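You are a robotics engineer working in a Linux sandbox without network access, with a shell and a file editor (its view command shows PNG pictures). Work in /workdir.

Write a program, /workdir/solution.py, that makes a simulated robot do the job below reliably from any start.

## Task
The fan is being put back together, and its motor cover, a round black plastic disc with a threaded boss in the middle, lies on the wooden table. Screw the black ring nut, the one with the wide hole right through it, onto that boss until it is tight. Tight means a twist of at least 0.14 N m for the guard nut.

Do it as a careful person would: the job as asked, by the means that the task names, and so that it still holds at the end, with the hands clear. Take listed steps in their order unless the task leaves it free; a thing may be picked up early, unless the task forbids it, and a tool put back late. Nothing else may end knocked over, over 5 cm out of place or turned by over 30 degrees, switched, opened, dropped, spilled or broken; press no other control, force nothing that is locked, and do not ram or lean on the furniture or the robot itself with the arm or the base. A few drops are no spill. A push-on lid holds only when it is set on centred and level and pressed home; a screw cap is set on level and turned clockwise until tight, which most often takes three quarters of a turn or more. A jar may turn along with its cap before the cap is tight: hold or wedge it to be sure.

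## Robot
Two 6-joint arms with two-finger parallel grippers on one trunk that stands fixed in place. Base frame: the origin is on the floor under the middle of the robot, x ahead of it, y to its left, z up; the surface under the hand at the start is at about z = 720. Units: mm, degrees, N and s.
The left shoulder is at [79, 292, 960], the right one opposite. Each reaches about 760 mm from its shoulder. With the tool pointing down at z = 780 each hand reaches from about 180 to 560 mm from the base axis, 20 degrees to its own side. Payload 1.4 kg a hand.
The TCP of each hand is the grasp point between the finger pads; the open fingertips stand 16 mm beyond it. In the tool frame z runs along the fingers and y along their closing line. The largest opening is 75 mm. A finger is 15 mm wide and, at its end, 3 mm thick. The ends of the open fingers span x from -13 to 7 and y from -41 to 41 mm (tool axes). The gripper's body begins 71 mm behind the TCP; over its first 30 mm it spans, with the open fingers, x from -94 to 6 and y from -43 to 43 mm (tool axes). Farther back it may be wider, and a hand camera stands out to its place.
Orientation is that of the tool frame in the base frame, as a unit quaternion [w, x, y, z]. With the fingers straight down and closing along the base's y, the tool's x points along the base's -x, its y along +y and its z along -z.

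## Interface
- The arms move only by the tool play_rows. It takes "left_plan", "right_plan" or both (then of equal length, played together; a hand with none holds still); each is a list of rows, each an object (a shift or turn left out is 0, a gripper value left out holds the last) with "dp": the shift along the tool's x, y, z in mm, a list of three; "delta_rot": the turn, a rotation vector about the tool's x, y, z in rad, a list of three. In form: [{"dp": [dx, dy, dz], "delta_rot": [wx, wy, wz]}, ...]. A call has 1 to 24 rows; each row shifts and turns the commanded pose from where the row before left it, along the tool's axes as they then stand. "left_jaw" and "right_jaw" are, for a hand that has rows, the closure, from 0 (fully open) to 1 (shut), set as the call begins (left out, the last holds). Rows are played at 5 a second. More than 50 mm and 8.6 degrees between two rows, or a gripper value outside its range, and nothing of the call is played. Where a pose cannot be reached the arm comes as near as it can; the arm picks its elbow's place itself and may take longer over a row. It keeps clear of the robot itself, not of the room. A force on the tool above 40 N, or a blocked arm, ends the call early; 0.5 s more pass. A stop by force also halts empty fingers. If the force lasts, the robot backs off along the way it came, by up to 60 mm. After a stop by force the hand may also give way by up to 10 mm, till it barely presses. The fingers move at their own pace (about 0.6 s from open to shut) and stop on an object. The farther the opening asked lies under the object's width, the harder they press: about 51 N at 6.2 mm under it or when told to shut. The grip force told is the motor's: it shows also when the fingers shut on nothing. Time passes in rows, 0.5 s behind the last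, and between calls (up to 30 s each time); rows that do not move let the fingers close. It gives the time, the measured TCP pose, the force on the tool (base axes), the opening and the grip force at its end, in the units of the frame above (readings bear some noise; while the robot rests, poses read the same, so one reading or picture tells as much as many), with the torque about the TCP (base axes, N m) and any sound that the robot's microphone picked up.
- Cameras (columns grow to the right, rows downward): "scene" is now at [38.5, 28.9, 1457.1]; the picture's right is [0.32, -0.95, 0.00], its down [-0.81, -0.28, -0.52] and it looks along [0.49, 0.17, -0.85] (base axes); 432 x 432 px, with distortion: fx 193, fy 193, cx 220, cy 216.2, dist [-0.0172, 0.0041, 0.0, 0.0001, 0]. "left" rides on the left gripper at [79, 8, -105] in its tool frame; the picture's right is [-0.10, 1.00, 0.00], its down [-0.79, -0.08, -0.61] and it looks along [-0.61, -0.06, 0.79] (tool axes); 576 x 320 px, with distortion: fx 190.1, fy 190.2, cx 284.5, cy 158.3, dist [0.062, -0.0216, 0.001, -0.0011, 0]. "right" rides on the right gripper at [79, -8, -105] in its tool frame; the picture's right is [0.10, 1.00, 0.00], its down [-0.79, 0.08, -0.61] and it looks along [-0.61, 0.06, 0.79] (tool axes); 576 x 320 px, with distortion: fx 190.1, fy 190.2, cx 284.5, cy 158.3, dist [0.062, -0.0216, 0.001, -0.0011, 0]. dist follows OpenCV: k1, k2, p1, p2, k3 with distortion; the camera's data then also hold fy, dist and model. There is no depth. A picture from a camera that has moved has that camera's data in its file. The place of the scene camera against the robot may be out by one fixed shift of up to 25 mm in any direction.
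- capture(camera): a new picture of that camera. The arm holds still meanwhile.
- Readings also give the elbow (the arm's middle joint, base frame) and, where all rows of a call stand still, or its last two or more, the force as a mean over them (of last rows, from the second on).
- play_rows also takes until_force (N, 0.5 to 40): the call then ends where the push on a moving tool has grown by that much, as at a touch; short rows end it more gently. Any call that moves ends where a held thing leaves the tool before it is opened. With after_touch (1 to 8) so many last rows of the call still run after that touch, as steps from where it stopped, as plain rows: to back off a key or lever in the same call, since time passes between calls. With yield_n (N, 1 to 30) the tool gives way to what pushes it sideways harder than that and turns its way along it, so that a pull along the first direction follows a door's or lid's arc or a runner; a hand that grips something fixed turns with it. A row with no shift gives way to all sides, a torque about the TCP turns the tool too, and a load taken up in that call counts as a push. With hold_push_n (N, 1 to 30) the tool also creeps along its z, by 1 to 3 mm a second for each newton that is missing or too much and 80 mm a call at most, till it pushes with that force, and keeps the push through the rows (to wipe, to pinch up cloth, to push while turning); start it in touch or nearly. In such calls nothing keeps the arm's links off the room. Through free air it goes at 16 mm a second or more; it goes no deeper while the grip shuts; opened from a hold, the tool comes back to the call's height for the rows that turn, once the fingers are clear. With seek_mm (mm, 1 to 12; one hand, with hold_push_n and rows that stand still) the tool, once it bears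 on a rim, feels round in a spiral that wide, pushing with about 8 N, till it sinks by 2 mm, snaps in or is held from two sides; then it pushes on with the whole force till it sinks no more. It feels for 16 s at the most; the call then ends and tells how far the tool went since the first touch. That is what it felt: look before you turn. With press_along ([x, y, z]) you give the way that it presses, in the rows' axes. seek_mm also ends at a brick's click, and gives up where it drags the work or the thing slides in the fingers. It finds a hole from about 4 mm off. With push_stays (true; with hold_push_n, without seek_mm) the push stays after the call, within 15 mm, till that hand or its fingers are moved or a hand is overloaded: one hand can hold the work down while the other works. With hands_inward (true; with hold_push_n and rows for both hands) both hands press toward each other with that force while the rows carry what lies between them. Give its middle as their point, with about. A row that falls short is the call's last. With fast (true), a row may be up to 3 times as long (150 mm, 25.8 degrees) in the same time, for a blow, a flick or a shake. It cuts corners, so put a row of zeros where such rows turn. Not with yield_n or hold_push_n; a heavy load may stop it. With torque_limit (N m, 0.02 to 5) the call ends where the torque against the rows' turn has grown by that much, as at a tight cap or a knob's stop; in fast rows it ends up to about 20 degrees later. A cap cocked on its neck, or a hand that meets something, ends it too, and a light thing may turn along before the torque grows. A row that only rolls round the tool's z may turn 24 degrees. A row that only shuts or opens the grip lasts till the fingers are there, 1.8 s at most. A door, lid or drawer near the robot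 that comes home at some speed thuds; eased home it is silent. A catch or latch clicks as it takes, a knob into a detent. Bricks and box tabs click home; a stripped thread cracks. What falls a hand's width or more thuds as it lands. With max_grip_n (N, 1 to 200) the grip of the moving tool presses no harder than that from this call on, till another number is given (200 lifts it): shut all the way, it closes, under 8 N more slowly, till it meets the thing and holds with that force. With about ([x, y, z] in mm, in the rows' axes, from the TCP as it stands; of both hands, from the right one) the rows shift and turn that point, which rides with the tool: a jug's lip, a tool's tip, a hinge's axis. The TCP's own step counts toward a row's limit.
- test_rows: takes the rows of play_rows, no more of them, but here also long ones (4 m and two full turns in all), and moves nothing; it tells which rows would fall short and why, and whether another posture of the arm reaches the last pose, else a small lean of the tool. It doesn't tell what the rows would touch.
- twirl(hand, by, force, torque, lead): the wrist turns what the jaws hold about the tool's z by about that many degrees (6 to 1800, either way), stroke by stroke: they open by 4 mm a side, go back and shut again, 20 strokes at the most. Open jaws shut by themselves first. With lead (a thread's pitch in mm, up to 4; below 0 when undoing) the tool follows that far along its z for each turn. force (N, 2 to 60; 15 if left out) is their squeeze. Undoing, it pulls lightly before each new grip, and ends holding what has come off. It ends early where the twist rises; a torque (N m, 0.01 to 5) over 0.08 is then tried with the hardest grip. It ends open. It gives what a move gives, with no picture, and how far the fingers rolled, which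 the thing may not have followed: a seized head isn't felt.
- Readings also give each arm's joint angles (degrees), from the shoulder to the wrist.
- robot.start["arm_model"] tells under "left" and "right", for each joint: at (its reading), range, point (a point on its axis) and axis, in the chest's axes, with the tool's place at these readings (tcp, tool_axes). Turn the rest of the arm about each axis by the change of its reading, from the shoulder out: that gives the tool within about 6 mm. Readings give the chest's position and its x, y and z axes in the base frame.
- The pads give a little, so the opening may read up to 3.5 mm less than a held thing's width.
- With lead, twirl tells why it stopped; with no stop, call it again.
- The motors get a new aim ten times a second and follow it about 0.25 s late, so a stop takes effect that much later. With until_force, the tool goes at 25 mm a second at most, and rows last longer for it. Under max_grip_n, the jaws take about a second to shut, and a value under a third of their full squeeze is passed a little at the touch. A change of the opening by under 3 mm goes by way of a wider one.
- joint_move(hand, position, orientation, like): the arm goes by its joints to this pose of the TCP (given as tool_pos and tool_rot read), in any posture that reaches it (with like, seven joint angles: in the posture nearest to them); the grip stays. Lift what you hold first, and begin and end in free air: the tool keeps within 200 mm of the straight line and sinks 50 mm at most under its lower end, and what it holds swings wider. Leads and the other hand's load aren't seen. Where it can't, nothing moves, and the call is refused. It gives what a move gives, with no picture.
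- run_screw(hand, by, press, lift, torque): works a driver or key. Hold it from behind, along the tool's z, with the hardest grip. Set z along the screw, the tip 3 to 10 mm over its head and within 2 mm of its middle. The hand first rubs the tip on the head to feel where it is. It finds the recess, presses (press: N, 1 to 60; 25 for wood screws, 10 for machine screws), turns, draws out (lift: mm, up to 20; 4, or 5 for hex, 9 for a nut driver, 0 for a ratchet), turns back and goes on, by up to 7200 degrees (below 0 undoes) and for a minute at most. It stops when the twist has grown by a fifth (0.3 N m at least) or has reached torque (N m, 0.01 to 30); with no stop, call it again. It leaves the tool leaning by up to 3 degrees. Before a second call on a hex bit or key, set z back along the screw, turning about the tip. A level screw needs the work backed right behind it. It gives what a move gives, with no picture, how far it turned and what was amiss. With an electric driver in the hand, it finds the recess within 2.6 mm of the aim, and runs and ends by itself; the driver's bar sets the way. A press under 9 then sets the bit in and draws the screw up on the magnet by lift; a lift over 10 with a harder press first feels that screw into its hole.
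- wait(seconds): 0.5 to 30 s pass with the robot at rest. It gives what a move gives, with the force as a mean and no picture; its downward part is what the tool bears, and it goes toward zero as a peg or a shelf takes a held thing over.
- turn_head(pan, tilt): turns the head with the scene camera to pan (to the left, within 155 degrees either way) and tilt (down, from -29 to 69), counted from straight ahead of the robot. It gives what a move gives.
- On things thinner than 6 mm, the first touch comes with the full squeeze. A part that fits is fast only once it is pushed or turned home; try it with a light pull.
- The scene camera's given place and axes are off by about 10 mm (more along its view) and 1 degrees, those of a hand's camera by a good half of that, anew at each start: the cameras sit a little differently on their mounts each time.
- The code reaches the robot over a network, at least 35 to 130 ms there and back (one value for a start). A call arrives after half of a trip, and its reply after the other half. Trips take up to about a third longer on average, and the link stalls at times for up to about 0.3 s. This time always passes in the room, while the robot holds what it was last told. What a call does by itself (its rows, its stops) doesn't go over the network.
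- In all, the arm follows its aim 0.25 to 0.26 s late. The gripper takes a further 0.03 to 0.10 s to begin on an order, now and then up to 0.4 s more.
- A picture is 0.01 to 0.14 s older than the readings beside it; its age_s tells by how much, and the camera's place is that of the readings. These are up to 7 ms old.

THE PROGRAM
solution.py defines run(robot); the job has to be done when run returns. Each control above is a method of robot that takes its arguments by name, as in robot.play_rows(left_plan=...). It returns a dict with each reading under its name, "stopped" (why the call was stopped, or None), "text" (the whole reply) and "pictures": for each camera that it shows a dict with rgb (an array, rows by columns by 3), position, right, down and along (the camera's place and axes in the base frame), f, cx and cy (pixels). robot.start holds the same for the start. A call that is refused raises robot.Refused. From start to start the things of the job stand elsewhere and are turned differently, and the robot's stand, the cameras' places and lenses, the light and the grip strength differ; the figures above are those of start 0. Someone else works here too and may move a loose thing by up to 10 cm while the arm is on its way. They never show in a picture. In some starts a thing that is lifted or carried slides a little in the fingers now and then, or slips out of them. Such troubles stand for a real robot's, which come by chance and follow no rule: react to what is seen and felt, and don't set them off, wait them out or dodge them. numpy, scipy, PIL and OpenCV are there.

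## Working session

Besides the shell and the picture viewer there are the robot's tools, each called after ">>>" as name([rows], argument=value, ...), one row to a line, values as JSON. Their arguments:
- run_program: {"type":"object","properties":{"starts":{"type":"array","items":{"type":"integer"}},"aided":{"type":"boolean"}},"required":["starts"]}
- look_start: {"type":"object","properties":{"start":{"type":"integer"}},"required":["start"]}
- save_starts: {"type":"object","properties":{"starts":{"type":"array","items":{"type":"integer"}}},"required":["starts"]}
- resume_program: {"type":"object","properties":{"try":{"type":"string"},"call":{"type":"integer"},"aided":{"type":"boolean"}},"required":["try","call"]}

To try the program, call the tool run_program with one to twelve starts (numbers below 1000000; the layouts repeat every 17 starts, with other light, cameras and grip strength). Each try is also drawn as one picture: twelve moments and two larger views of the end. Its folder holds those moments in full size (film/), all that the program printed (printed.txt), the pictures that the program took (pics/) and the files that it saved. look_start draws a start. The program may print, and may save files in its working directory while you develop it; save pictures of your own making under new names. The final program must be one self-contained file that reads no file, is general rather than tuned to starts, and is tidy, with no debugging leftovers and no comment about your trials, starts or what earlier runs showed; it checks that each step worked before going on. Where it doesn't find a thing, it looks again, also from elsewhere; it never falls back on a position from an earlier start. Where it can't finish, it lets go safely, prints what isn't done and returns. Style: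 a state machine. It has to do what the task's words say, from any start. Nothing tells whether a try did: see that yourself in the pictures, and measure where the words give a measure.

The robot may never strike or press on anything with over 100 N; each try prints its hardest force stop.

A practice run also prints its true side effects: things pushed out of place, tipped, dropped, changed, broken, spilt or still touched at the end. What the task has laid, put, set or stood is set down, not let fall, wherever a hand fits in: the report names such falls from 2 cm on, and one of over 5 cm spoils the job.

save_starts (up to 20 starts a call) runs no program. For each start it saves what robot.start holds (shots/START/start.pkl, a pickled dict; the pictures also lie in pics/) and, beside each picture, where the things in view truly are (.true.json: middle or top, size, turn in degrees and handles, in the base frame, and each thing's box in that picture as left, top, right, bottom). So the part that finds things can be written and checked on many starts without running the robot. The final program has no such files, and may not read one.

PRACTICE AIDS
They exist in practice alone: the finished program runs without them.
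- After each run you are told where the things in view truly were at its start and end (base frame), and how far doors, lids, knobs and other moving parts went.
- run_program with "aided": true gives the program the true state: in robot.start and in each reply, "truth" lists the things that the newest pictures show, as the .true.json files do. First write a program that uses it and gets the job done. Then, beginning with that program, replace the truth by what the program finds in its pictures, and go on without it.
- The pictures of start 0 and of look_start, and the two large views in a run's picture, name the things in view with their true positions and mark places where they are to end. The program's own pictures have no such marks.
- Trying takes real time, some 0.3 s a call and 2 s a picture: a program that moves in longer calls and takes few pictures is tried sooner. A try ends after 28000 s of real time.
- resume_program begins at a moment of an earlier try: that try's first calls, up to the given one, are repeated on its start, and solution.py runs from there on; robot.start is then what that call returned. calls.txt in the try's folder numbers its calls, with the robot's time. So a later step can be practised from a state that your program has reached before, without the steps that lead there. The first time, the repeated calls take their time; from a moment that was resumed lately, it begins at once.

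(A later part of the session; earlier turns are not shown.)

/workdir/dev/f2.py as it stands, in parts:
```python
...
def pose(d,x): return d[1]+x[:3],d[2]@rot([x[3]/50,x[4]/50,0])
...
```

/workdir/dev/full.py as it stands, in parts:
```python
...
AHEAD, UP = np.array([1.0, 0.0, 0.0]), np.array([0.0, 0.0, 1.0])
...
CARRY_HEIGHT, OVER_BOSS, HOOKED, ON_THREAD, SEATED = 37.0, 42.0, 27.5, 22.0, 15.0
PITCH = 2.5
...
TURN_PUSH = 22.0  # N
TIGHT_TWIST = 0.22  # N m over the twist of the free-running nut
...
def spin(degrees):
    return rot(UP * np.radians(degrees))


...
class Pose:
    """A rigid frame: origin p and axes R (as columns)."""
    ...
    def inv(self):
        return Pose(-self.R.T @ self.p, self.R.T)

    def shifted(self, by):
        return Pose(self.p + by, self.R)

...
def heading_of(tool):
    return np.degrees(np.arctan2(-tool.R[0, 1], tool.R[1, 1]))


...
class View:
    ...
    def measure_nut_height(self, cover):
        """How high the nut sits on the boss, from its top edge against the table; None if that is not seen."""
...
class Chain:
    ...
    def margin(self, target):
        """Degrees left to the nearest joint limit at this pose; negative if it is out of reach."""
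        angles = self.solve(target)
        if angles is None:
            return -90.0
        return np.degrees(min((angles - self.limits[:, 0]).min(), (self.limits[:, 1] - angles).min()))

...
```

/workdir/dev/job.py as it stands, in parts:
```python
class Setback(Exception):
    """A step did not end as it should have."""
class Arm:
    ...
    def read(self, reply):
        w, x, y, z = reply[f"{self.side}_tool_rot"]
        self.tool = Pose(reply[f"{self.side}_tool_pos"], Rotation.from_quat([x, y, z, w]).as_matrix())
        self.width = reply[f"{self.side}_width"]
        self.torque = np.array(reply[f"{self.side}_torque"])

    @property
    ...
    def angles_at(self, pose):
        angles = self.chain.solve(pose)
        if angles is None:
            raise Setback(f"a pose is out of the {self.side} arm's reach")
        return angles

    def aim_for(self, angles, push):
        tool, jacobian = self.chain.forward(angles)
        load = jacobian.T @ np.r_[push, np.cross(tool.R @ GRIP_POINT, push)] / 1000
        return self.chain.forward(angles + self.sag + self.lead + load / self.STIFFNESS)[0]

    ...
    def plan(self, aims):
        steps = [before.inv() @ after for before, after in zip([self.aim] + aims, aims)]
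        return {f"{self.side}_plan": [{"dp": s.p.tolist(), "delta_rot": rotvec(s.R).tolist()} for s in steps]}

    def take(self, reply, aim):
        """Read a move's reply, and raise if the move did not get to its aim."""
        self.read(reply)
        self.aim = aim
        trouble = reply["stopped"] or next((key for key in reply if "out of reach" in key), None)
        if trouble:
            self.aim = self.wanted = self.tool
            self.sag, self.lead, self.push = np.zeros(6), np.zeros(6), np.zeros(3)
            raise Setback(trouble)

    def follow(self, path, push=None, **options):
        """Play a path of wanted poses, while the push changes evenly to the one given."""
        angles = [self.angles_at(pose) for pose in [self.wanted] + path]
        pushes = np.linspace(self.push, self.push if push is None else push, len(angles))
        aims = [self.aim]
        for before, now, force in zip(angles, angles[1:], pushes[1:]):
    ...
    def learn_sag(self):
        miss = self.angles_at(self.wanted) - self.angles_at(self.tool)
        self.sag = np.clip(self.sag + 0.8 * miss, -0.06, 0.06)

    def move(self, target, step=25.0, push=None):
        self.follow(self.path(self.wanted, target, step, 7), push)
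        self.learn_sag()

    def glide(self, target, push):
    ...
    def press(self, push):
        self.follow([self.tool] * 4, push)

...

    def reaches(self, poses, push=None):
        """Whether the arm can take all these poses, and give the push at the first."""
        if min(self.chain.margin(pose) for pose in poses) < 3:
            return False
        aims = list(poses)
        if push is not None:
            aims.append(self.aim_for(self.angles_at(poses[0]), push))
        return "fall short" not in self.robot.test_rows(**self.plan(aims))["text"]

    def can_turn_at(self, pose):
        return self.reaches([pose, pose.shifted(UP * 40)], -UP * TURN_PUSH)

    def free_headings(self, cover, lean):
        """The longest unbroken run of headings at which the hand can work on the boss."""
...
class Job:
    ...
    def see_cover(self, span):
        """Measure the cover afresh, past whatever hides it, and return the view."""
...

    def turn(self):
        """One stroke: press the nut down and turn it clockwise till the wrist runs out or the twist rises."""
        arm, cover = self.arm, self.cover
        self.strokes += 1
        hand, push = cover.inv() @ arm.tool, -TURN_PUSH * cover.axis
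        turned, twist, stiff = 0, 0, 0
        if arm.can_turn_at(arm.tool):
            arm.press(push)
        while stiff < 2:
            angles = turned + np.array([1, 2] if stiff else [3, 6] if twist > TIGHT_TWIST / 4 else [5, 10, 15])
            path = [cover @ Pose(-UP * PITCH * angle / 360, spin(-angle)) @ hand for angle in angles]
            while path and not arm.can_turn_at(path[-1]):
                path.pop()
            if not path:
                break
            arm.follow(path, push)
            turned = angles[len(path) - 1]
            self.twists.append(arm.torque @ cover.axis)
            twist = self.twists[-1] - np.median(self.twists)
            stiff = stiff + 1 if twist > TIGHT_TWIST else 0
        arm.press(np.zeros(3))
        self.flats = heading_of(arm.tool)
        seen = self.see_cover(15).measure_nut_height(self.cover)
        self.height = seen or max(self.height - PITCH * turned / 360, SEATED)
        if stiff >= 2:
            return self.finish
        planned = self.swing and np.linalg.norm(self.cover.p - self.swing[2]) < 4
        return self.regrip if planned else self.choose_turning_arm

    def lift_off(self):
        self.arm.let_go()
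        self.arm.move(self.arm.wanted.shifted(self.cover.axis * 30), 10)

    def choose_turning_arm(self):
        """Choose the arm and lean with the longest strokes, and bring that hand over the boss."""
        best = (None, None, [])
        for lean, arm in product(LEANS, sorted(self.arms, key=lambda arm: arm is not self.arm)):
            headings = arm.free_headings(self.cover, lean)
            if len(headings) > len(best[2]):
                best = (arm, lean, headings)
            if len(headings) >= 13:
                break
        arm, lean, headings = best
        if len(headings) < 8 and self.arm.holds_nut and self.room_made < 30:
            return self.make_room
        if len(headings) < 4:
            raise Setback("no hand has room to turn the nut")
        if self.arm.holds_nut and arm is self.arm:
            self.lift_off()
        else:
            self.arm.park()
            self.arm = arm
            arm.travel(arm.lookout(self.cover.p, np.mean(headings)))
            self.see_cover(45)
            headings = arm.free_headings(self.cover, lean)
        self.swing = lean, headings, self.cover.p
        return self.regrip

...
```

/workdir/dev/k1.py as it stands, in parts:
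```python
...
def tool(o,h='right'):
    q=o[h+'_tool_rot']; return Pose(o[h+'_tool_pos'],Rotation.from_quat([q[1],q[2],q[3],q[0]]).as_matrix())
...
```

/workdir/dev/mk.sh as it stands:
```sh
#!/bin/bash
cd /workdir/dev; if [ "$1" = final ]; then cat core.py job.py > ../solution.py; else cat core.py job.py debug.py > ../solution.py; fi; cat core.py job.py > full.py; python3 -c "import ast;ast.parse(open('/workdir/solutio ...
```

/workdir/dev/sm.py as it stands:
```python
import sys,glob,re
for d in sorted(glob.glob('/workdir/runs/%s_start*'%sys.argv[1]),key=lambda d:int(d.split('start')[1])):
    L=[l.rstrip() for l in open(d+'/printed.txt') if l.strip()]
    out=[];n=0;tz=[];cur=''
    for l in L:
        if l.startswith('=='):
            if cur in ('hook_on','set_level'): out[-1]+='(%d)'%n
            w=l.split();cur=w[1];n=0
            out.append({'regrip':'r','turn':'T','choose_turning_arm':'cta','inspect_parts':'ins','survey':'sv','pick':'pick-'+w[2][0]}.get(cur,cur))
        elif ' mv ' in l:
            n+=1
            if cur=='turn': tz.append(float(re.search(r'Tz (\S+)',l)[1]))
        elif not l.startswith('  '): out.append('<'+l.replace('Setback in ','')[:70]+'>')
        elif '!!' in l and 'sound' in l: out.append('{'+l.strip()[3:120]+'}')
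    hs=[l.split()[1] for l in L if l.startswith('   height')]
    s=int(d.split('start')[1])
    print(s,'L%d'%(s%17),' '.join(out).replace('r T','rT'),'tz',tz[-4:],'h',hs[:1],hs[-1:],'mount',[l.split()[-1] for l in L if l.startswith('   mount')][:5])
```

```bash
cd /workdir/dev; python3 - <<'E'
s=open('job.py').read()
def rep(a,b):
    global s
    assert s.count(a)==1,(a,s.count(a)); s=s.replace(a,b)
rep('''        self.torque = np.array(reply[f"{self.side}_torque"])
''','''        self.force = np.array(reply[f"{self.side}_force"])
        self.torque = np.array(reply[f"{self.side}_torque"])
''')
rep('''        if trouble:
            self.aim = self.wanted = self.tool
            self.sag, self.lead, self.push = np.zeros(6), np.zeros(6), np.zeros(3)
            raise Setback(trouble)
''','''        if trouble:
            self.break_off(trouble)

    def break_off(self, reason):
        """Take the measured pose and force as the new point of departure, and raise."""
        self.wanted, self.sag, self.lead = self.tool, np.zeros(6), np.zeros(6)
        self.push = -UP * (self.force[2] if self.force[2] > 8 else 0)
        self.aim = self.aim_for(self.angles_at(self.tool), self.push)
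        raise Setback(reason)
''')
rep('''        self.follow(self.path(self.wanted, target, step, 7), push)
        self.learn_sag()
''','''        self.follow(self.path(self.wanted, target, step, 7), np.zeros(3))
        if np.linalg.norm(self.tool.p - target.p) > 20:
            self.break_off(f"the {self.side} hand is held back")
        self.learn_sag()
''')
rep('def move(self, target, step=25.0, push=None):','def move(self, target, step=25.0):')
rep('''    def reaches(self, poses, push=None):
        """Whether the arm can take all these poses, and give the push at the first."""
        if min(self.chain.margin(pose) for pose in poses) < 3:
            return False
        aims = list(poses)
        if push is not None:
            aims.append(self.aim_for(self.angles_at(poses[0]), push))
        return "fall short" not in self.robot.test_rows(**self.plan(aims))["text"]

    def can_turn_at(self, pose):
        return self.reaches([pose, pose.shifted(UP * 40)], -UP * TURN_PUSH)
''','''    def reaches(self, poses, pressing=()):
        """Whether the arm can take all these poses, and press down at those named."""
        if min(self.chain.margin(pose) for pose in poses) < 3:
            return False
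        aims = [self.aim_for(self.angles_at(pose), -UP * TURN_PUSH) for pose in pressing] + poses
        return "fall short" not in self.robot.test_rows(**self.plan(aims))["text"]

    def can_turn_at(self, *poses):
        return self.reaches([*poses, poses[-1].shifted(UP * 40)], poses)
''')
a=s.index('    def turn(self):'); b=s.index('    def lift_off(self):')
s=s[:a]+'''    def turn(self):
        """One stroke: press the nut down and turn it clockwise till the wrist runs out or the twist rises."""
        arm, cover = self.arm, self.cover
        self.strokes += 1
        hand, push = cover.inv() @ arm.tool, -TURN_PUSH * cover.axis
        turned, tight = 0, False
        if arm.can_turn_at(arm.tool):
            arm.press(push)
        while not tight:
            rise = max(self.twists[-2:]) - np.median(self.twists)
            step = np.interp(rise, (0.05, 0.1, 0.2, 0.3), (15, 5, 2, 0.5))
            if self.height < SEATED + 1:
                step = min(step, 2 + turned)
            angles = turned + step * np.array([1, 2, 3]) / 3
            path = [cover @ Pose(-UP * PITCH * angle / 360, spin(-angle)) @ hand for angle in angles]
            while path and not arm.can_turn_at(*path):
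                path.pop()
            if not path:
                break
            arm.follow(path, push)
            turned = angles[len(path) - 1]
            self.twists.append(arm.torque @ cover.axis)
            tight = min(self.twists[-2:]) - np.median(self.twists) > TIGHT_TWIST
        arm.press(np.zeros(3))
        self.flats = heading_of(arm.tool)
        seen = self.see_cover(15).measure_nut_height(self.cover)
        self.height = seen or max(self.height - PITCH * turned / 360, SEATED)
        if tight and self.height > SEATED + 1.5:
            raise Setback("the nut binds before it is down")
        if tight:
            return self.finish
        planned = self.swing and np.linalg.norm(self.cover.p - self.swing[2]) < 8
        return self.regrip if planned else self.choose_turning_arm

'''+s[b:]
open('job.py','w').write(s)
E
./mk.sh; grep -v '^ *$' ../runs/019_start34/printed.txt | grep -E "free|==|height" | cut -c1-100 | tr '\n' ';' | cut -c1-2500;  grep -v '^ *$' ../runs/019_start35/printed.txt | grep -E "free|height" | cut -c1-100 | tr '\n' ';' | cut -c1-2500
```

```text
== survey right 0.0 cpu 0;== inspect_parts right 7.3 cpu 1;== pick right 14.5 cpu 1;   free right 14 [-60.8 159.2];== carry right 25.5 cpu 1;   free right 14 [-60.8 159.2];== hook_on right 31.4 cpu 2;== set_level right 38.5 cpu 2;== turn right 40.4 cpu 2;   height 20.5 TRUE [326  -2 749] y-126 t0 [326  -2 736] y-24 t0;== choose_turning_arm right 55.7 cpu 2;   free right 14 [ 19.8 109.8];   free left 14 [];   free right 20 [ 29.8 109.8];   free left 20 [];   free right 25 [ 39.8 109.8];   free left 25 [];   free right 30 [ 39.8 109.8];   free left 30 [];   free right 35 [ 49.8 109.8];   free left 35 [];   free right 40 [ 49.8 109.8];   free left 40 [];   free right 7 [-60.2 109.8];==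 regrip right 72.1 cpu 3;== turn right 82.0 cpu 4;   height 20.25 TRUE [327  -3 748] y114 t0 [327  -3 736] y-24 t0;== regrip right 96.4 cpu 4;== turn right 109.7 cpu 4;   height 19.75 TRUE [326  -3 747] y-10 t0 [326  -3 736] y-24 t0;== regrip right 125.0 cpu 4;== turn right 138.1 cpu 4;   height 18.5 TRUE [325  -2 746] y-130 t0 [325  -2 736] y-24 t0;== regrip right 152.4 cpu 4;== turn right 166.2 cpu 5;   height None TRUE [324  -2 746] y111 t0 [324  -2 736] y-24 t0;== regrip right 180.6 cpu 5;== turn right 193.7 cpu 5;   height None TRUE [323  -1 745] y-9 t0 [323  -1 736] y-24 t0;== regrip right 208.0 cpu 5;== turn right 221.7 cpu 5;   height None TRUE [319  -1 744] y-130 t0 [319  -1 736] y-25 t0;== choose_turning_arm right 236.1 cpu 5;   free right 14 [ 30.5 110.5];   free left 14 [];   free right 20 [ 40.5 110.5];   free left 20 [];   free right 25 [ 40.5 110.5];   free left 25 [];   free right 30 [ 50.5 110.5];   free left 30 [];   free right 35 [ 50.5 110.5];   free left 35 [];   free right 40 [ 60.5 110.5];   free left 40 [];   free right 7 [-59.5 110.5];== regrip right 252.5 cpu 7;== turn right 262.6 cpu 7;   height None TRUE [317   0 743] y173 t0 [317   0 736] y-29 t0;== finish right 274.8 cpu 7;
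   free right 20 [ 58.4 108.4];   free right 20 [ 58.4 168.4];   height 21.0 TRUE [267  36 750] y-5 t1 [267  36 737] y87 t0;   free right 14 [ 58.2 108.2];   free left 14 [];   free right 20 [ 58.2 118.2];   free left 20 [];   free right 25 [ 68.2 158.2];   free left 25 [];   free right 30 [ 68.2 158.2];   free left 30 [];   free right 35 [ 68.2 158.2];   free left 35 [];   free right 40 [ 68.2 148.2];   free left 40 [];   free right 7 [ 48.2 108.2];   free left 7 [];   free right 0 [ 28.2 108.2];   free left 0 [];   height 20.75 TRUE [265  35 749] y-55 t0 [265  35 736] y87 t0;   height 20.25 TRUE [263  35 749] y-119 t0 [263  35 736] y87 t0;   free right 14 [ 58.7 108.7];   free left 14 [];   free right 20 [ 68.7 108.7];   free left 20 [];   free right 25 [ 68.7 158.7];   free left 25 [];   free right 30 [ 68.7 158.7];   free left 30 [];   free right 35 [ 68.7 158.7];   free left 35 [];   free right 40 [ 68.7 148.7];   free left 40 [];   free right 7 [ 48.7 108.7];   free left 7 [];   free right 0 [ 38.7 108.7];   free left 0 [];   height 19.75 TRUE [262  36 748] y-179 t0 [262  36 736] y88 t0;   height 19.5 TRUE [262  36 748] y122 t0 [262  36 736] y88 t0;   height 18.75 TRUE [261  36 748] y62 t0 [261  36 736] y88 t0;   height 18.5 TRUE [261  36 747] y3 t0 [261  36 736] y88 t0;   height 18.0 TRUE [262  36 746] y-56 t0 [262  36 736] y89 t0;   height 17.75 TRUE [265  38 746] y-115 t0 [265  38 736] y89 t0;   height 17.25 TRUE [264  37 746] y-174 t0 [264  37 736] y89 t0;   height 16.75 TRUE [265  38 745] y122 t0 [265  38 736] y89 t0;   height 16.25 TRUE [264  38 745] y63 t0 [264  38 736] y89 t0;   height 15.75 TRUE [264  38 744] y3 t0 [264  38 736] y88 t0;   height 15.5 TRUE [264  38 744] y-56 t0 [264  38 736] y88 t0;   height 15.0 TRUE [263  37 743] y-115 t0 [263  37 736] y88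 t0;   height 15.0 TRUE [262  35 743] y-137 t0 [262  35 736] y86 t0;
```

```bash
cd /workdir/dev; python3 - <<'E'
s=open('job.py').read()
def rep(a,b):
    global s
    assert s.count(a)==1,(a,s.count(a)); s=s.replace(a,b)
rep('''            headings = arm.free_headings(self.cover, lean)
            if len(headings) > len(best[2]):
                best = (arm, lean, headings)
            if len(headings) >= 13:
                break
''','''            # An upright hand cannot see how high the nut sits, so it is the last choice.
            if len(best[2]) >= (13 if lean > 10 else 8):
                break
            headings = arm.free_headings(self.cover, lean)
            if len(headings) > len(best[2]):
                best = (arm, lean, headings)
''')
open('job.py','w').write(s)
E
./mk.sh
```

```text
(no output)
```

>>> run_program(starts=[51,52,53,54,55,56,57,58,59,60,65,63], aided=false)

```text
start 51: the program ran to its end; ended at 292 s after 611 calls; force stops 0; side effects: none; picture: runs/020_start51/film.png
truly, at the start (base frame, mm): motor cover middle [328.0, -1.0, 736.0], turned -25.0 degrees; steel parts dish middle [502.0, 177.0, 733.0], turned -45.0 degrees; spinner nut middle [445.0, 262.0, 733.0], turned -45.0 degrees; grease brush middle [307.0, 307.0, 724.0], turned -45.0 degrees; guard nut middle [530.0, -35.0, 728.0], turned -45.0 degrees; small oil cup middle [262.0, 403.0, 734.0], turned -45.0 degrees; rim ring clip middle [325.0, 515.0, 727.0], turned to 80.0 degrees (shut 0.0, open 80.0)
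truly, at the end (base frame, mm): motor cover middle [325.0, -4.0, 736.0], turned -24.0 degrees; grease brush middle [307.0, 307.0, 724.0], turned -45.0 degrees; small oil cup middle [262.0, 403.0, 734.0], turned -45.0 degrees; spinner nut middle [445.0, 262.0, 733.0], turned -45.0 degrees; rim ring clip middle [325.0, 515.0, 727.0], turned to 80.0 degrees (shut 0.0, open 80.0); steel parts dish middle [502.0, 177.0, 733.0], turned -45.0 degrees; guard nut middle [325.0, -4.0, 743.0], turned 178.0 degrees; left table drawer middle [286.0, 155.0, 611.0], slid to 0.0 (shut 0.0, open 300.0)
truly, parts that move: rim ring clip turns from 0 (shut) to 80 (open) degrees: 80 at the start, 80 to 80 on the way, 80 at the end; left table drawer slides from 0 (shut) to 300 (open) mm: 0 at the start, 0 to 0 on the way, 0 at the end

start 52: the program ran to its end; ended at 471 s after 1076 calls; force stops 0; side effects: none; picture: runs/020_start52/film.png
truly, at the start (base frame, mm): motor cover middle [267.0, 42.0, 736.0], turned 91.0 degrees; spinner nut middle [481.0, 226.0, 733.0], turned -45.0 degrees; grease brush middle [343.0, 272.0, 724.0], turned -45.0 degrees; steel parts dish middle [537.0, 141.0, 733.0], turned -45.0 degrees; small oil cup middle [297.0, 368.0, 734.0], turned -45.0 degrees; left table drawer middle [322.0, 120.0, 611.0], slid to 0.0 (shut 0.0, open 300.0); guard nut middle [566.0, -71.0, 728.0], turned -45.0 degrees; rim ring clip middle [360.0, 479.0, 727.0], turned to 80.0 degrees (shut 0.0, open 80.0)
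truly, at the end (base frame, mm): motor cover middle [274.0, 34.0, 736.0], turned 91.0 degrees; small oil cup middle [297.0, 368.0, 734.0], turned -45.0 degrees; grease brush middle [343.0, 272.0, 724.0], turned -45.0 degrees; rim ring clip middle [360.0, 479.0, 727.0], turned to 80.0 degrees (shut 0.0, open 80.0); spinner nut middle [481.0, 226.0, 733.0], turned -45.0 degrees; guard nut middle [274.0, 34.0, 743.0], turned -130.0 degrees; steel parts dish middle [537.0, 141.0, 733.0], turned -45.0 degrees; left table drawer middle [322.0, 120.0, 611.0], slid to 0.0 (shut 0.0, open 300.0)
truly, parts that move: left table drawer slides from 0 (shut) to 300 (open) mm: 0 at the start, 0 to 0 on the way, 0 at the end; rim ring clip turns from 0 (shut) to 80 (open) degrees: 80 at the start, 80 to 80 on the way, 80 at the end

start 53: the program ran to its end; ended at 279 s after 389 calls; force stops 0; side effects: none; picture: runs/020_start53/film.png
truly, at the start (base frame, mm): motor cover middle [547.0, 146.0, 736.0], turned -1.0 degrees; guard nut middle [550.0, -150.0, 728.0], turned -90.0 degrees; small oil cup middle [670.0, 350.0, 734.0], turned -90.0 degrees
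truly, at the end (base frame, mm): motor cover middle [543.0, 144.0, 736.0], turned -1.0 degrees; guard nut middle [543.0, 144.0, 743.0], turned 108.0 degrees; right table drawer middle [512.0, -298.0, 611.0], slid to 0.0 (shut 0.0, open 300.0); grease brush middle [634.0, 250.0, 724.0], turned -90.0 degrees; left table drawer middle [512.0, 157.0, 611.0], slid to 0.0 (shut 0.0, open 300.0); small oil cup middle [670.0, 350.0, 734.0], turned -90.0 degrees
truly, parts that move: left table drawer slides from 0 (shut) to 300 (open) mm: 0 at the start, 0 to 0 on the way, 0 at the end; right table drawer slides from 0 (shut) to 300 (open) mm: 0 at the start, 0 to 0 on the way, 0 at the end; rim ring clip turns from 0 (shut) to 80 (open) degrees: 80 at the start, 80 to 80 on the way, 80 at the end

start 54: the program ran to its end; ended at 274 s after 355 calls; force stops 0; side effects: none; picture: runs/020_start54/film.png
truly, at the start (base frame, mm): motor cover middle [339.0, 87.0, 736.0], turned 156.0 degrees; grease brush middle [343.0, 272.0, 724.0], turned -45.0 degrees; guard nut middle [566.0, -71.0, 728.0], turned -45.0 degrees; spinner nut middle [481.0, 226.0, 733.0], turned -45.0 degrees; small oil cup middle [297.0, 368.0, 734.0], turned -45.0 degrees; steel parts dish middle [537.0, 141.0, 733.0], turned -45.0 degrees; left table drawer middle [322.0, 120.0, 611.0], slid to 0.0 (shut 0.0, open 300.0)
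truly, at the end (base frame, mm): motor cover middle [324.0, 80.0, 736.0], turned 157.0 degrees; small oil cup middle [297.0, 368.0, 734.0], turned -45.0 degrees; grease brush middle [343.0, 272.0, 724.0], turned -45.0 degrees; spinner nut middle [481.0, 226.0, 733.0], turned -45.0 degrees; rim ring clip middle [360.0, 479.0, 727.0], turned to 80.0 degrees (shut 0.0, open 80.0); guard nut middle [324.0, 80.0, 743.0], turned -178.0 degrees; steel parts dish middle [537.0, 141.0, 733.0], turned -45.0 degrees; left table drawer middle [322.0, 120.0, 611.0], slid to 0.0 (shut 0.0, open 300.0)
truly, parts that move: left table drawer slides from 0 (shut) to 300 (open) mm: 0 at the start, 0 to 0 on the way, 0 at the end; rim ring clip turns from 0 (shut) to 80 (open) degrees: 80 at the start, 80 to 80 on the way, 80 at the end

start 55: the program ran to its end; ended at 294 s after 469 calls; force stops 0; side effects: none; picture: runs/020_start55/film.png
truly, at the start (base frame, mm): motor cover middle [305.0, -11.0, 736.0], turned 63.0 degrees; grease brush middle [343.0, 272.0, 724.0], turned -45.0 degrees; guard nut middle [566.0, -71.0, 728.0], turned -45.0 degrees; spinner nut middle [481.0, 226.0, 733.0], turned -45.0 degrees; steel parts dish middle [537.0, 141.0, 733.0], turned -45.0 degrees; small oil cup middle [297.0, 368.0, 734.0], turned -45.0 degrees; left table drawer middle [322.0, 120.0, 611.0], slid to 0.0 (shut 0.0, open 300.0); right table drawer middle [643.0, -202.0, 611.0], slid to 0.0 (shut 0.0, open 300.0)
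truly, at the end (base frame, mm): motor cover middle [304.0, -13.0, 736.0], turned 64.0 degrees; small oil cup middle [297.0, 368.0, 734.0], turned -45.0 degrees; grease brush middle [343.0, 272.0, 724.0], turned -45.0 degrees; spinner nut middle [481.0, 226.0, 733.0], turned -45.0 degrees; guard nut middle [304.0, -13.0, 743.0], turned -131.0 degrees; steel parts dish middle [537.0, 141.0, 733.0], turned -45.0 degrees; left table drawer middle [322.0, 120.0, 611.0], slid to 0.0 (shut 0.0, open 300.0)
truly, parts that move: left table drawer slides from 0 (shut) to 300 (open) mm: 0 at the start, 0 to 0 on the way, 0 at the end; right table drawer slides from 0 (shut) to 300 (open) mm: 0 at the start, 0 to 0 on the way, 0 at the end; rim ring clip turns from 0 (shut) to 80 (open) degrees: 80 at the start, 80 to 80 on the way, 80 at the end

start 56: the program ran to its end; ended at 290 s after 367 calls; force stops 0; side effects: none; picture: runs/020_start56/film.png
truly, at the start (base frame, mm): motor cover middle [383.0, -40.0, 736.0], turned -73.0 degrees; grease brush middle [343.0, 272.0, 724.0], turned -45.0 degrees; spinner nut middle [481.0, 226.0, 733.0], turned -45.0 degrees; steel parts dish middle [537.0, 141.0, 733.0], turned -45.0 degrees; small oil cup middle [297.0, 368.0, 734.0], turned -45.0 degrees; left table drawer middle [322.0, 120.0, 611.0], slid to 0.0 (shut 0.0, open 300.0); guard nut middle [566.0, -71.0, 728.0], turned -45.0 degrees; rim ring clip middle [360.0, 479.0, 727.0], turned to 80.0 degrees (shut 0.0, open 80.0)
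truly, at the end (base frame, mm): motor cover middle [382.0, -39.0, 736.0], turned -73.0 degrees; small oil cup middle [297.0, 368.0, 734.0], turned -45.0 degrees; grease brush middle [343.0, 272.0, 724.0], turned -45.0 degrees; spinner nut middle [481.0, 226.0, 733.0], turned -45.0 degrees; rim ring clip middle [360.0, 479.0, 727.0], turned to 80.0 degrees (shut 0.0, open 80.0); guard nut middle [382.0, -39.0, 743.0], turned 175.0 degrees; steel parts dish middle [537.0, 141.0, 733.0], turned -45.0 degrees; left table drawer middle [322.0, 120.0, 611.0], slid to 0.0 (shut 0.0, open 300.0)
truly, parts that move: left table drawer slides from 0 (shut) to 300 (open) mm: 0 at the start, 0 to 0 on the way, 0 at the end; rim ring clip turns from 0 (shut) to 80 (open) degrees: 80 at the start, 80 to 80 on the way, 80 at the end; right table drawer slides from 0 (shut) to 300 (open) mm: 0 at the start, 0 to 0 on the way, 0 at the end

start 57: the program ran to its end; ended at 287 s after 348 calls; force stops 0; side effects: none; picture: runs/020_start57/film.png
truly, at the start (base frame, mm): motor cover middle [470.0, 85.0, 736.0], turned 132.0 degrees; guard nut middle [566.0, 0.0, 728.0], turned -45.0 degrees; grease brush middle [343.0, 343.0, 724.0], turned -45.0 degrees; spinner nut middle [481.0, 297.0, 733.0], turned -45.0 degrees; steel parts dish middle [537.0, 212.0, 733.0], turned -45.0 degrees; left table drawer middle [322.0, 191.0, 611.0], slid to 0.0 (shut 0.0, open 300.0); small oil cup middle [297.0, 438.0, 734.0], turned -45.0 degrees
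truly, at the end (base frame, mm): motor cover middle [465.0, 81.0, 736.0], turned 130.0 degrees; grease brush middle [343.0, 343.0, 724.0], turned -45.0 degrees; small oil cup middle [297.0, 438.0, 734.0], turned -45.0 degrees; spinner nut middle [481.0, 297.0, 733.0], turned -45.0 degrees; steel parts dish middle [537.0, 212.0, 733.0], turned -45.0 degrees; guard nut middle [465.0, 81.0, 743.0], turned 158.0 degrees; left table drawer middle [322.0, 191.0, 611.0], slid to 0.0 (shut 0.0, open 300.0)
truly, parts that move: left table drawer slides from 0 (shut) to 300 (open) mm: 0 at the start, 0 to 0 on the way, 0 at the end; rim ring clip turns from 0 (shut) to 80 (open) degrees: 80 at the start, 80 to 80 on the way, 80 at the end; right table drawer slides from 0 (shut) to 300 (open) mm: 0 at the start, 0 to 0 on the way, 0 at the end

start 58: the program ran to its end; ended at 292 s after 417 calls; force stops 0; side effects: none; picture: runs/020_start58/film.png
truly, at the start (base frame, mm): motor cover middle [320.0, 26.0, 736.0], turned 132.0 degrees; spinner nut middle [481.0, 226.0, 733.0], turned -45.0 degrees; grease brush middle [343.0, 272.0, 724.0], turned -45.0 degrees; steel parts dish middle [537.0, 141.0, 733.0], turned -45.0 degrees; left table drawer middle [322.0, 120.0, 611.0], slid to 0.0 (shut 0.0, open 300.0); small oil cup middle [297.0, 368.0, 734.0], turned -45.0 degrees; guard nut middle [566.0, -71.0, 728.0], turned -45.0 degrees; rim ring clip middle [360.0, 479.0, 727.0], turned to 80.0 degrees (shut 0.0, open 80.0)
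truly, at the end (base frame, mm): motor cover middle [317.0, 22.0, 736.0], turned 131.0 degrees; small oil cup middle [297.0, 368.0, 734.0], turned -45.0 degrees; grease brush middle [343.0, 272.0, 724.0], turned -45.0 degrees; rim ring clip middle [360.0, 479.0, 727.0], turned to 80.0 degrees (shut 0.0, open 80.0); spinner nut middle [481.0, 226.0, 733.0], turned -45.0 degrees; guard nut middle [317.0, 22.0, 743.0], turned -132.0 degrees; steel parts dish middle [537.0, 141.0, 733.0], turned -45.0 degrees; left table drawer middle [322.0, 120.0, 611.0], slid to 0.0 (shut 0.0, open 300.0)
truly, parts that move: left table drawer slides from 0 (shut) to 300 (open) mm: 0 at the start, 0 to 0 on the way, 0 at the end; rim ring clip turns from 0 (shut) to 80 (open) degrees: 80 at the start, 80 to 80 on the way, 80 at the end; right table drawer slides from 0 (shut) to 300 (open) mm: 0 at the start, 0 to 0 on the way, 0 at the end

start 59: the program ran to its end; ended at 283 s after 353 calls; force stops 0; side effects: none; picture: runs/020_start59/film.png
truly, at the start (base frame, mm): motor cover middle [425.0, 30.0, 736.0], turned 19.0 degrees; guard nut middle [566.0, -71.0, 728.0], turned -45.0 degrees; small oil cup middle [297.0, 368.0, 734.0], turned -45.0 degrees; rim ring clip middle [360.0, 479.0, 727.0], turned to 80.0 degrees (shut 0.0, open 80.0); grease brush middle [343.0, 272.0, 724.0], turned -45.0 degrees; steel parts dish middle [537.0, 141.0, 733.0], turned -45.0 degrees; spinner nut middle [481.0, 226.0, 733.0], turned -45.0 degrees; right table drawer middle [643.0, -202.0, 611.0], slid to 0.0 (shut 0.0, open 300.0); fan propeller middle [460.0, 727.0, 756.0], turned 5.0 degrees; front guard middle [448.0, 738.0, 756.0], turned -45.0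 degrees; rim ring middle [442.0, 739.0, 727.0], turned -45.0 degrees
truly, at the end (base frame, mm): motor cover middle [425.0, 32.0, 736.0], turned 17.0 degrees; small oil cup middle [297.0, 368.0, 734.0], turned -45.0 degrees; grease brush middle [343.0, 272.0, 724.0], turned -45.0 degrees; spinner nut middle [481.0, 226.0, 733.0], turned -45.0 degrees; rim ring clip middle [360.0, 479.0, 727.0], turned to 80.0 degrees (shut 0.0, open 80.0); guard nut middle [425.0, 32.0, 743.0], turned 156.0 degrees; steel parts dish middle [537.0, 141.0, 733.0], turned -45.0 degrees; left table drawer middle [322.0, 120.0, 611.0], slid to 0.0 (shut 0.0, open 300.0)
truly, parts that move: rim ring clip turns from 0 (shut) to 80 (open) degrees: 80 at the start, 80 to 80 on the way, 80 at the end; right table drawer slides from 0 (shut) to 300 (open) mm: 0 at the start, 0 to 0 on the way, 0 at the end; left table drawer slides from 0 (shut) to 300 (open) mm: 0 at the start, 0 to 0 on the way, 0 at the end

start 60: the program ran to its end; ended at 262 s after 340 calls; force stops 0; side effects: none; picture: runs/020_start60/film.png
truly, at the start (base frame, mm): motor cover middle [362.0, -61.0, 736.0], turned 129.0 degrees; spinner nut middle [481.0, 226.0, 733.0], turned -45.0 degrees; grease brush middle [343.0, 272.0, 724.0], turned -45.0 degrees; steel parts dish middle [537.0, 141.0, 733.0], turned -45.0 degrees; small oil cup middle [297.0, 368.0, 734.0], turned -45.0 degrees; left table drawer middle [322.0, 120.0, 611.0], slid to 0.0 (shut 0.0, open 300.0); guard nut middle [566.0, -71.0, 728.0], turned -45.0 degrees; rim ring clip middle [360.0, 479.0, 727.0], turned to 80.0 degrees (shut 0.0, open 80.0)
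truly, at the end (base frame, mm): motor cover middle [357.0, -63.0, 736.0], turned 130.0 degrees; small oil cup middle [297.0, 368.0, 734.0], turned -45.0 degrees; grease brush middle [343.0, 272.0, 724.0], turned -45.0 degrees; spinner nut middle [481.0, 226.0, 733.0], turned -45.0 degrees; rim ring clip middle [360.0, 479.0, 727.0], turned to 80.0 degrees (shut 0.0, open 80.0); guard nut middle [357.0, -63.0, 743.0], turned 164.0 degrees; steel parts dish middle [537.0, 141.0, 733.0], turned -45.0 degrees; left table drawer middle [322.0, 120.0, 611.0], slid to 0.0 (shut 0.0, open 300.0)
truly, parts that move: left table drawer slides from 0 (shut) to 300 (open) mm: 0 at the start, 0 to 0 on the way, 0 at the end; rim ring clip turns from 0 (shut) to 80 (open) degrees: 80 at the start, 80 to 80 on the way, 80 at the end; right table drawer slides from 0 (shut) to 300 (open) mm: 0 at the start, 0 to 0 on the way, 0 at the end

start 65: the program ran to its end; ended at 285 s after 381 calls; force stops 0; side effects: none; picture: runs/020_start65/film.png
truly, at the start (base frame, mm): motor cover middle [316.0, 110.0, 736.0], turned -110.0 degrees; guard nut middle [530.0, -35.0, 728.0], turned -45.0 degrees; grease brush middle [307.0, 307.0, 724.0], turned -45.0 degrees; spinner nut middle [445.0, 262.0, 733.0], turned -45.0 degrees; steel parts dish middle [502.0, 177.0, 733.0], turned -45.0 degrees; small oil cup middle [262.0, 403.0, 734.0], turned -45.0 degrees; rim ring clip middle [325.0, 515.0, 727.0], turned to 80.0 degrees (shut 0.0, open 80.0)
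truly, at the end (base frame, mm): motor cover middle [315.0, 111.0, 736.0], turned -109.0 degrees; grease brush middle [307.0, 307.0, 724.0], turned -45.0 degrees; small oil cup middle [262.0, 403.0, 734.0], turned -45.0 degrees; spinner nut middle [445.0, 262.0, 733.0], turned -45.0 degrees; guard nut middle [315.0, 111.0, 743.0], turned 97.0 degrees; steel parts dish middle [502.0, 177.0, 733.0], turned -45.0 degrees; left table drawer middle [286.0, 155.0, 611.0], slid to 0.0 (shut 0.0, open 300.0)
truly, parts that move: rim ring clip turns from 0 (shut) to 80 (open) degrees: 80 at the start, 80 to 80 on the way, 80 at the end; left table drawer slides from 0 (shut) to 300 (open) mm: 0 at the start, 0 to 0 on the way, 0 at the end

start 63: the program ran to its end; ended at 328 s after 661 calls; force stops 0; side effects: none; picture: runs/020_start63/film.png
truly, at the start (base frame, mm): motor cover middle [301.0, 103.0, 736.0], turned 96.0 degrees; grease brush middle [343.0, 272.0, 724.0], turned -45.0 degrees; guard nut middle [566.0, -71.0, 728.0], turned -45.0 degrees; spinner nut middle [481.0, 226.0, 733.0], turned -45.0 degrees; steel parts dish middle [537.0, 141.0, 733.0], turned -45.0 degrees; small oil cup middle [297.0, 368.0, 734.0], turned -45.0 degrees; right table drawer middle [643.0, -202.0, 611.0], slid to 0.0 (shut 0.0, open 300.0); rim ring clip middle [360.0, 479.0, 727.0], turned to 80.0 degrees (shut 0.0, open 80.0)
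truly, at the end (base frame, mm): motor cover middle [299.0, 94.0, 736.0], turned 100.0 degrees; small oil cup middle [297.0, 368.0, 734.0], turned -45.0 degrees; grease brush middle [343.0, 272.0, 724.0], turned -45.0 degrees; guard nut middle [299.0, 94.0, 743.0], turned -124.0 degrees; spinner nut middle [481.0, 226.0, 733.0], turned -45.0 degrees; rim ring clip middle [360.0, 479.0, 727.0], turned to 80.0 degrees (shut 0.0, open 80.0); steel parts dish middle [537.0, 141.0, 733.0], turned -45.0 degrees; left table drawer middle [322.0, 120.0, 611.0], slid to 0.0 (shut 0.0, open 300.0)
truly, parts that move: right table drawer slides from 0 (shut) to 300 (open) mm: 0 at the start, 0 to 0 on the way, 0 at the end; rim ring clip turns from 0 (shut) to 80 (open) degrees: 80 at the start, 80 to 80 on the way, 80 at the end; left table drawer slides from 0 (shut) to 300 (open) mm: 0 at the start, 0 to 0 on the way, 0 at the end
```

```bash
cd /workdir; python3 dev/sm.py 020
```

```text
51 L0 sv ins pick-r carry hook_on(4) set_level(1) T cta rT rT rT rT rT rT rT finish <Done: the nut is screwed down tight on the cover.> tz [0.29, 0.54, 0.56, 0.02] h ['20.5'] ['15.25'] mount ['0.92', '0.99']
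52 L1 sv ins pick-r carry hook_on(5) set_level(1) T cta rT rT rT rT rT rT rT <turn: right hand out of reach, approached as far as the arm can> recover sv cta rT rT rT rT rT rT rT finish <Done: the nut is screwed down tight on the cover.> tz [0.28, 0.4, 0.48, -0.06] h ['20.75'] ['14.5'] mount ['0.97']
53 L2 sv ins pick-r carry hand_on put_down sv ins pick-l carry hook_on(4) set_level(1) T cta rT rT rT rT rT finish <Done: the nut is screwed down tight on the cover.> tz [0.27, 0.3, 0.36, -0.02] h ['20.5'] ['14.75'] mount ['0.92', '1.00', '0.90', '0.97']
54 L3 sv ins pick-r carry hook_on(4) set_level(1) T cta rT rT rT rT cta rT finish <Done: the nut is screwed down tight on the cover.> tz [0.23, 0.44, 0.45, -0.09] h ['20.75'] ['15.25'] mount ['0.97']
55 L4 sv ins pick-r carry hook_on(4) set_level(1) T cta rT <turn: right hand out of reach, approached as far as the arm can> recover sv cta rT rT rT rT rT rT rT finish <Done: the nut is screwed down tight on the cover.> tz [0.05, 0.31, 0.3, 0.01] h ['20.75'] ['15.25'] mount ['1.00', '0.91', '1.00']
56 L5 sv ins pick-r carry hook_on(4) set_level(1) T cta rT rT rT rT rT rT rT finish <Done: the nut is screwed down tight on the cover.> tz [0.29, 0.32, 0.31, 0.05] h ['20.5'] ['14.75'] mount ['1.00']
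57 L6 sv ins pick-l carry hook_on(4) set_level(1) T cta rT rT rT rT rT rT finish <Done: the nut is screwed down tight on the cover.> tz [0.3, 0.38, 0.43, 0.0] h ['20.25'] ['15.25'] mount ['0.92', '1.00']
58 L7 sv ins pick-r carry hook_on(4) set_level(1) T cta rT rT rT rT rT rT rT finish <Done: the nut is screwed down tight on the cover.> tz [0.3, 0.36, 0.45, -0.03] h ['20.5'] ['14.75'] mount ['1.00']
59 L8 sv ins pick-r carry hook_on(5) set_level(1) T cta rT rT rT rT rT finish <Done: the nut is screwed down tight on the cover.> tz [0.27, 0.29, 0.31, 0.03] h ['20.5'] ['15.25'] mount ['0.99']
60 L9 sv ins pick-r carry hook_on(4) set_level(1) T cta rT rT rT rT rT finish <Done: the nut is screwed down tight on the cover.> tz [0.24, 0.34, 0.33, 0.03] h ['20.5'] ['15.0'] mount ['0.97']
63 L12 sv ins pick-r carry hook_on(4) set_level(1) T cta rT <turn: right hand out of reach, approached as far as the arm can> recover sv cta rT <turn: right hand out of reach, approached as far as the arm can> recover sv cta rT <turn: right hand out of reach, approached as far as the arm can> recover sv cta rT rT <turn: right hand out of reach, approached as far as the arm can> recover sv cta rT <turn: right hand out of reach, approached as far as the arm can> recover sv cta rT finish <Done: the nut is screwed down tight on the cover.> tz [0.3, 0.31, 0.33, 0.02] h ['20.75'] ['15.0'] mount ['0.92', '0.96']
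65 L14 sv ins pick-l carry hook_on(4) set_level(1) T cta rT rT rT rT rT rT rT rT finish <Done: the nut is screwed down tight on the cover.> tz [0.3, 0.35, 0.34, -0.07] h ['20.75'] ['14.75'] mount ['1.00']
```

```bash
cd /workdir; for s in 63 55 52; do grep -v '^ *$' runs/020_start$s/printed.txt | grep -E -B2 -A6 '!!' | cut -c1-200 | head -20; done; grep -h free runs/020_start63/printed.txt; grep -h -i "short\|in reach" runs/011_start1/printed.txt runs/014_start1/printed.txt | cut -c1-420 | head -8
```

```text
   #172 mv r 82.4 [299.5  91.9 745.7] hd 45 e [-2.5 -2.8 -2.7] [-0.9 -0.   0.4] F [-0.3, -0.1, 20.1] Tz 0.06 w 58.8
   #174 mv r 83.8 [298.5  92.2 745.4] hd 30 e [-3.3 -2.7 -2.9] [-1.1  0.4  0.7] F [0.3, -0.3, 22.4] Tz 0.05 w 58.8
   !! ["right hand out of reach, approached as far as the arm can: row 2 (row 2: the arm would meet the robot's body; short by 0.0 mm and 3.0 degrees)"]
Setback in turn: right hand out of reach, approached as far as the arm can
== recover right 84.9 cpu 3
== survey right 84.9 cpu 3
   #178 mv r 86.5 [300.   94.1 747.7] hd 23 e [1.9 1.7 2.3] [ 0.5 -0.1 -0.2] F [0.8, 1.2, 0.9] Tz 0.05 w 58.8
   #179 mv r 88.3 [299.4  94.4 746.4] hd 22 e [1.3 2.  1. ] [ 0.7 -0.3 -0.5] F [1.6, 1.0, 0.2] Tz 0.04 w 74.9
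   #180 mv r 89.8 [300.   93.  782.8] hd 22 e [ 0.6 -1.4 -3.6] [ 0.   0.3 -0.8] F [2.3, 4.5, -2.6] Tz 0.08 w 74.9
--
   #262 mv r 125.0 [305.8  90.1 744.6] hd 39 e [-1.2 -3.3 -3. ] [-0.9 -0.5  0.6] F [-2.4, -2.9, 20.1] Tz 0.05 w 61.4
   #264 mv r 126.4 [305.4  88.9 744.6] hd 24 e [-1.6 -3.6 -2.9] [-1.1 -0.1  0.8] F [-2.6, -1.6, 22.3] Tz 0.02 w 61.4
   !! ["right hand out of reach, approached as far as the arm can: row 3 (row 3: the arm would meet the robot's body; short by 0.0 mm and 4.0 degrees)"]
Setback in turn: right hand out of reach, approached as far as the arm can
== recover right 127.6 cpu 4
== survey right 127.6 cpu 4
   #267 mv r 129.2 [306.3  89.6 747.2] hd 12 e [1.3 1.4 2.5] [ 0.4  0.2 -0.4] F [0.7, 2.8, 2.3] Tz 0.03 w 61.4
   #268 mv r 131.0 [306.3  89.4 747. ] hd 12 e [1.3 1.2 2.3] [ 0.4  0.3 -0.5] F [-1.3, 0.2, 2.1] Tz 0.0 w 74.8
   #269 mv r 132.5 [305.4  86.  782.1] hd 12 e [-0.7 -3.3 -4.8] [-0.4  1.2 -0.7] F [0.7, 0.5, -1.6] Tz 0.03 w 74.8
--
   #170 mv r 79.3 [304.1 -16.7 748.5] hd 35 e [-2.3 -4.1 -2.1] [-1.2 -0.2  0.4] F [-3.9, -2.8, 21.7] Tz 0.11 w 58.8
   #172 mv r 80.7 [303.9 -17.  748.1] hd 20 e [-2.5 -4.2 -2.4] [-1.5  0.3  0.5] F [-2.8, -2.1, 23.4] Tz 0.05 w 58.8
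   !! ["right hand out of reach, approached as far as the arm can: row 1 (row 1: the arm would meet the robot's body; short by 0.0 mm and 3.0 degrees)"]
Setback in turn: right hand out of reach, approached as far as the arm can
== recover right 81.6 cpu 3
== survey right 81.6 cpu 3
   #177 mv r 83.1 [305.1 -15.5 750.5] hd 18 e [1.2 1.5 2.4] [ 0.2 -0.2 -0.5] F [-1.8, -0.4, 1.1] Tz 0.05 w 58.8
   #178 mv r 84.9 [305.5 -14.3 750.6] hd 18 e [1.6 2.6 2.5] [ 0.6 -0.2 -0.4] F [-0.1, -0.8, 0.4] Tz 0.05 w 74.4
   #179 mv r 86.4 [308.4 -11.5 792.1] hd 17 e [2.8 2.7 1.5] [ 0.9 -0.1 -0.8] F [-0.1, -0.3, -2.3] Tz 0.0 w 74.4
   #564 mv r 243.3 [266.1  31.3 744.7] hd 76 e [-0.8 -2.2 -2.8] [ 0.7 -0.5  2. ] F [-0.8, 0.7, 18.9] Tz 0.04 w 58.8
   #566 mv r 245.0 [265.6  31.6 744.8] hd 64 e [-1.3 -1.9 -2.7] [ 0.7 -0.8  2.1] F [-1.9, -0.5, 20.5] Tz 0.15 w 58.8
   !! ["right hand out of reach, approached as far as the arm can: row 3 (row 3: the arm would meet the robot's body; short by 1.0 mm and 3.0 degrees)"]
Setback in turn: right hand out of reach, approached as far as the arm can
== recover right 246.3 cpu 6
== survey right 246.3 cpu 6
   #569 mv r 247.9 [269.6  30.7 747.6] hd 53 e [ 4.3 -0.8  2.9] [-0.1  0.1 -1. ] F [-3.0, -3.3, 0.2] Tz 0.03 w 58.8
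   #570 mv r 249.7 [269.8  30.8 747.7] hd 53 e [ 4.5 -0.7  3. ] [-0.1  0.2 -1.2] F [-0.9, -1.1, -0.1] Tz 0.0 w 74.6
   #571 mv r 251.3 [275.5  30.8 789.3] hd 52 e [5.6 0.  1.6] [ 0.1  0.2 -1.4] F [0.2, 0.5, -2.4] Tz 0.03 w 74.6
   free right 20 [ 38.4 168.4]
   free right 20 [ 38.4 168.4]
   free right 14 [ 28.7 168.7]
   free right 14 [-53.6 166.4]
   free right 14 [ 28.3 168.3]
   free right 14 [-53.6 166.4]
   free right 14 [ 28.1 168.1]
   free right 14 [-53.8 166.2]
   free right 14 [ 28. 168.]
   free right 14 [ 16.7 166.7]
   free right 14 [ 28. 168.]
   free right 14 [ 16.7 166.7]
   free right 14 [ 28. 168.]
{'stopped': None, 'left hand would fall short': 'row 1 (row 1: joint 6 at its end (1 is at the shoulder); short by 5.0 mm and 3.0 degrees; no clear posture reaches the last pose from here; it does with the tool turned by [12.0, -9.0, -3.0] degrees about the base axes)', 'pictures': {}} left hand would fall short: row 1 (row 1: joint 6 at its end (1 is at the shoulder); short by 5.0 mm and 3.0 degrees; no clear postur
{'stopped': None, 'every row is in reach': '', 'pictures': {}} every row is in reach
{'stopped': None, 'left hand would fall short': "row 1 (row 1: the arm would meet the robot's body; short by 80.0 mm and 47.0 degrees; no clear posture reaches the last pose from here)", 'pictures': {}} left hand would fall short: row 1 (row 1: the arm would meet the robot's body; short by 80.0 mm and 47.0 degrees; no clear posture reaches the last pose from here)
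{'stopped': None, 'left hand would fall short': "row 1 (row 1: the arm would meet the robot's body; short by 68.0 mm and 13.0 degrees; no clear posture reaches the last pose from here; it does with the tool turned by [6.0, 29.0, -5.0] degrees about the base axes)", 'pictures': {}} left hand would fall short: row 1 (row 1: the arm would meet the robot's body; short by 68.0 mm and 13.0 degrees; no clear posture reaches
{'stopped': None, 'left hand would fall short': 'row 1 (row 1: joint 6 at its end (1 is at the shoulder); short by 4.0 mm and 3.0 degrees; no clear posture reaches the last pose from here; it does with the tool turned by [14.0, -6.0, -3.0] degrees about the base axes)', 'pictures': {}} left hand would fall short: row 1 (row 1: joint 6 at its end (1 is at the shoulder); short by 4.0 mm and 3.0 degrees; no clear postur
{'stopped': None, 'left hand would fall short': "row 1 (row 1: the arm would meet the robot's body; short by 16.0 mm and 3.0 degrees; no clear posture reaches the last pose from here; it does with the tool turned by [-12.0, 9.0, -4.0] degrees about the base axes)", 'pictures': {}} left hand would fall short: row 1 (row 1: the arm would meet the robot's body; short by 16.0 mm and 3.0 degrees; no clear posture reaches 
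```

```bash
cd /workdir; for d in runs/020_* runs/019_* runs/018_*; do echo -n "$(basename $d | cut -c10-) "; grep -m1 ' nut \[' $d/printed.txt | sed 's/.* nut \(\[[^]]*\]\).*/\1/; s/  */ /g' | tr '\n' ';'; done; echo; for d in runs/020_*; do grep -c ' nut \[' $d/printed.txt; done | tr '\n' ' '
```

```text
51 [529.9 -28.9 723.8];52 [563.3 -70.2 720.2];53 [ 547.5 -154. 720.5];54 [561. -80.3 713.9];55 [564.9 -71.2 719.6];56 [568.4 -60.5 726.9];57 [566.4 -12.1 725.4];58 [567.8 -62.1 723.5];59 [566.3 -57.9 726.8];60 [564. -72.1 717.7];63 [564.2 -76.9 717.7];65 [536. -49.3 729.3];34 [530.1 -28.3 723.7];35 [563.7 -70.7 719.3];36 [ 547.4 -152.3 719.9];37 [561. -83.2 714.4];40 [564.7 -11.6 727.2];44 [566.7 -70.5 721. ];45 [559.4 -74.4 717.4];46 [565.4 -76.6 715.5];47 [ 592.9 -106.6 716.6];48 [531. -29.1 721.7];49 [569.2 -55.5 727. ];50 [532.6 -24.4 724.8];20 [562. -82.2 715.5];21 [564.7 -72. 719.9];22 [569.4 -62.1 726.2];23 [564.7 -10. 726.9];24 [565.9 -61. 724.2];25 [567.9 -59.1 727.7];26 [561. -71.7 719.8];27 [565.9 -71.3 719.4];28 [559.3 -73.6 717.7];29 [564.1 -76.9 716.9];30 [ 592.9 -105.4 715.3];31 [536. -50.7 729.4];
6 6 12 6 7 6 7 6 6 6 6 6 
```

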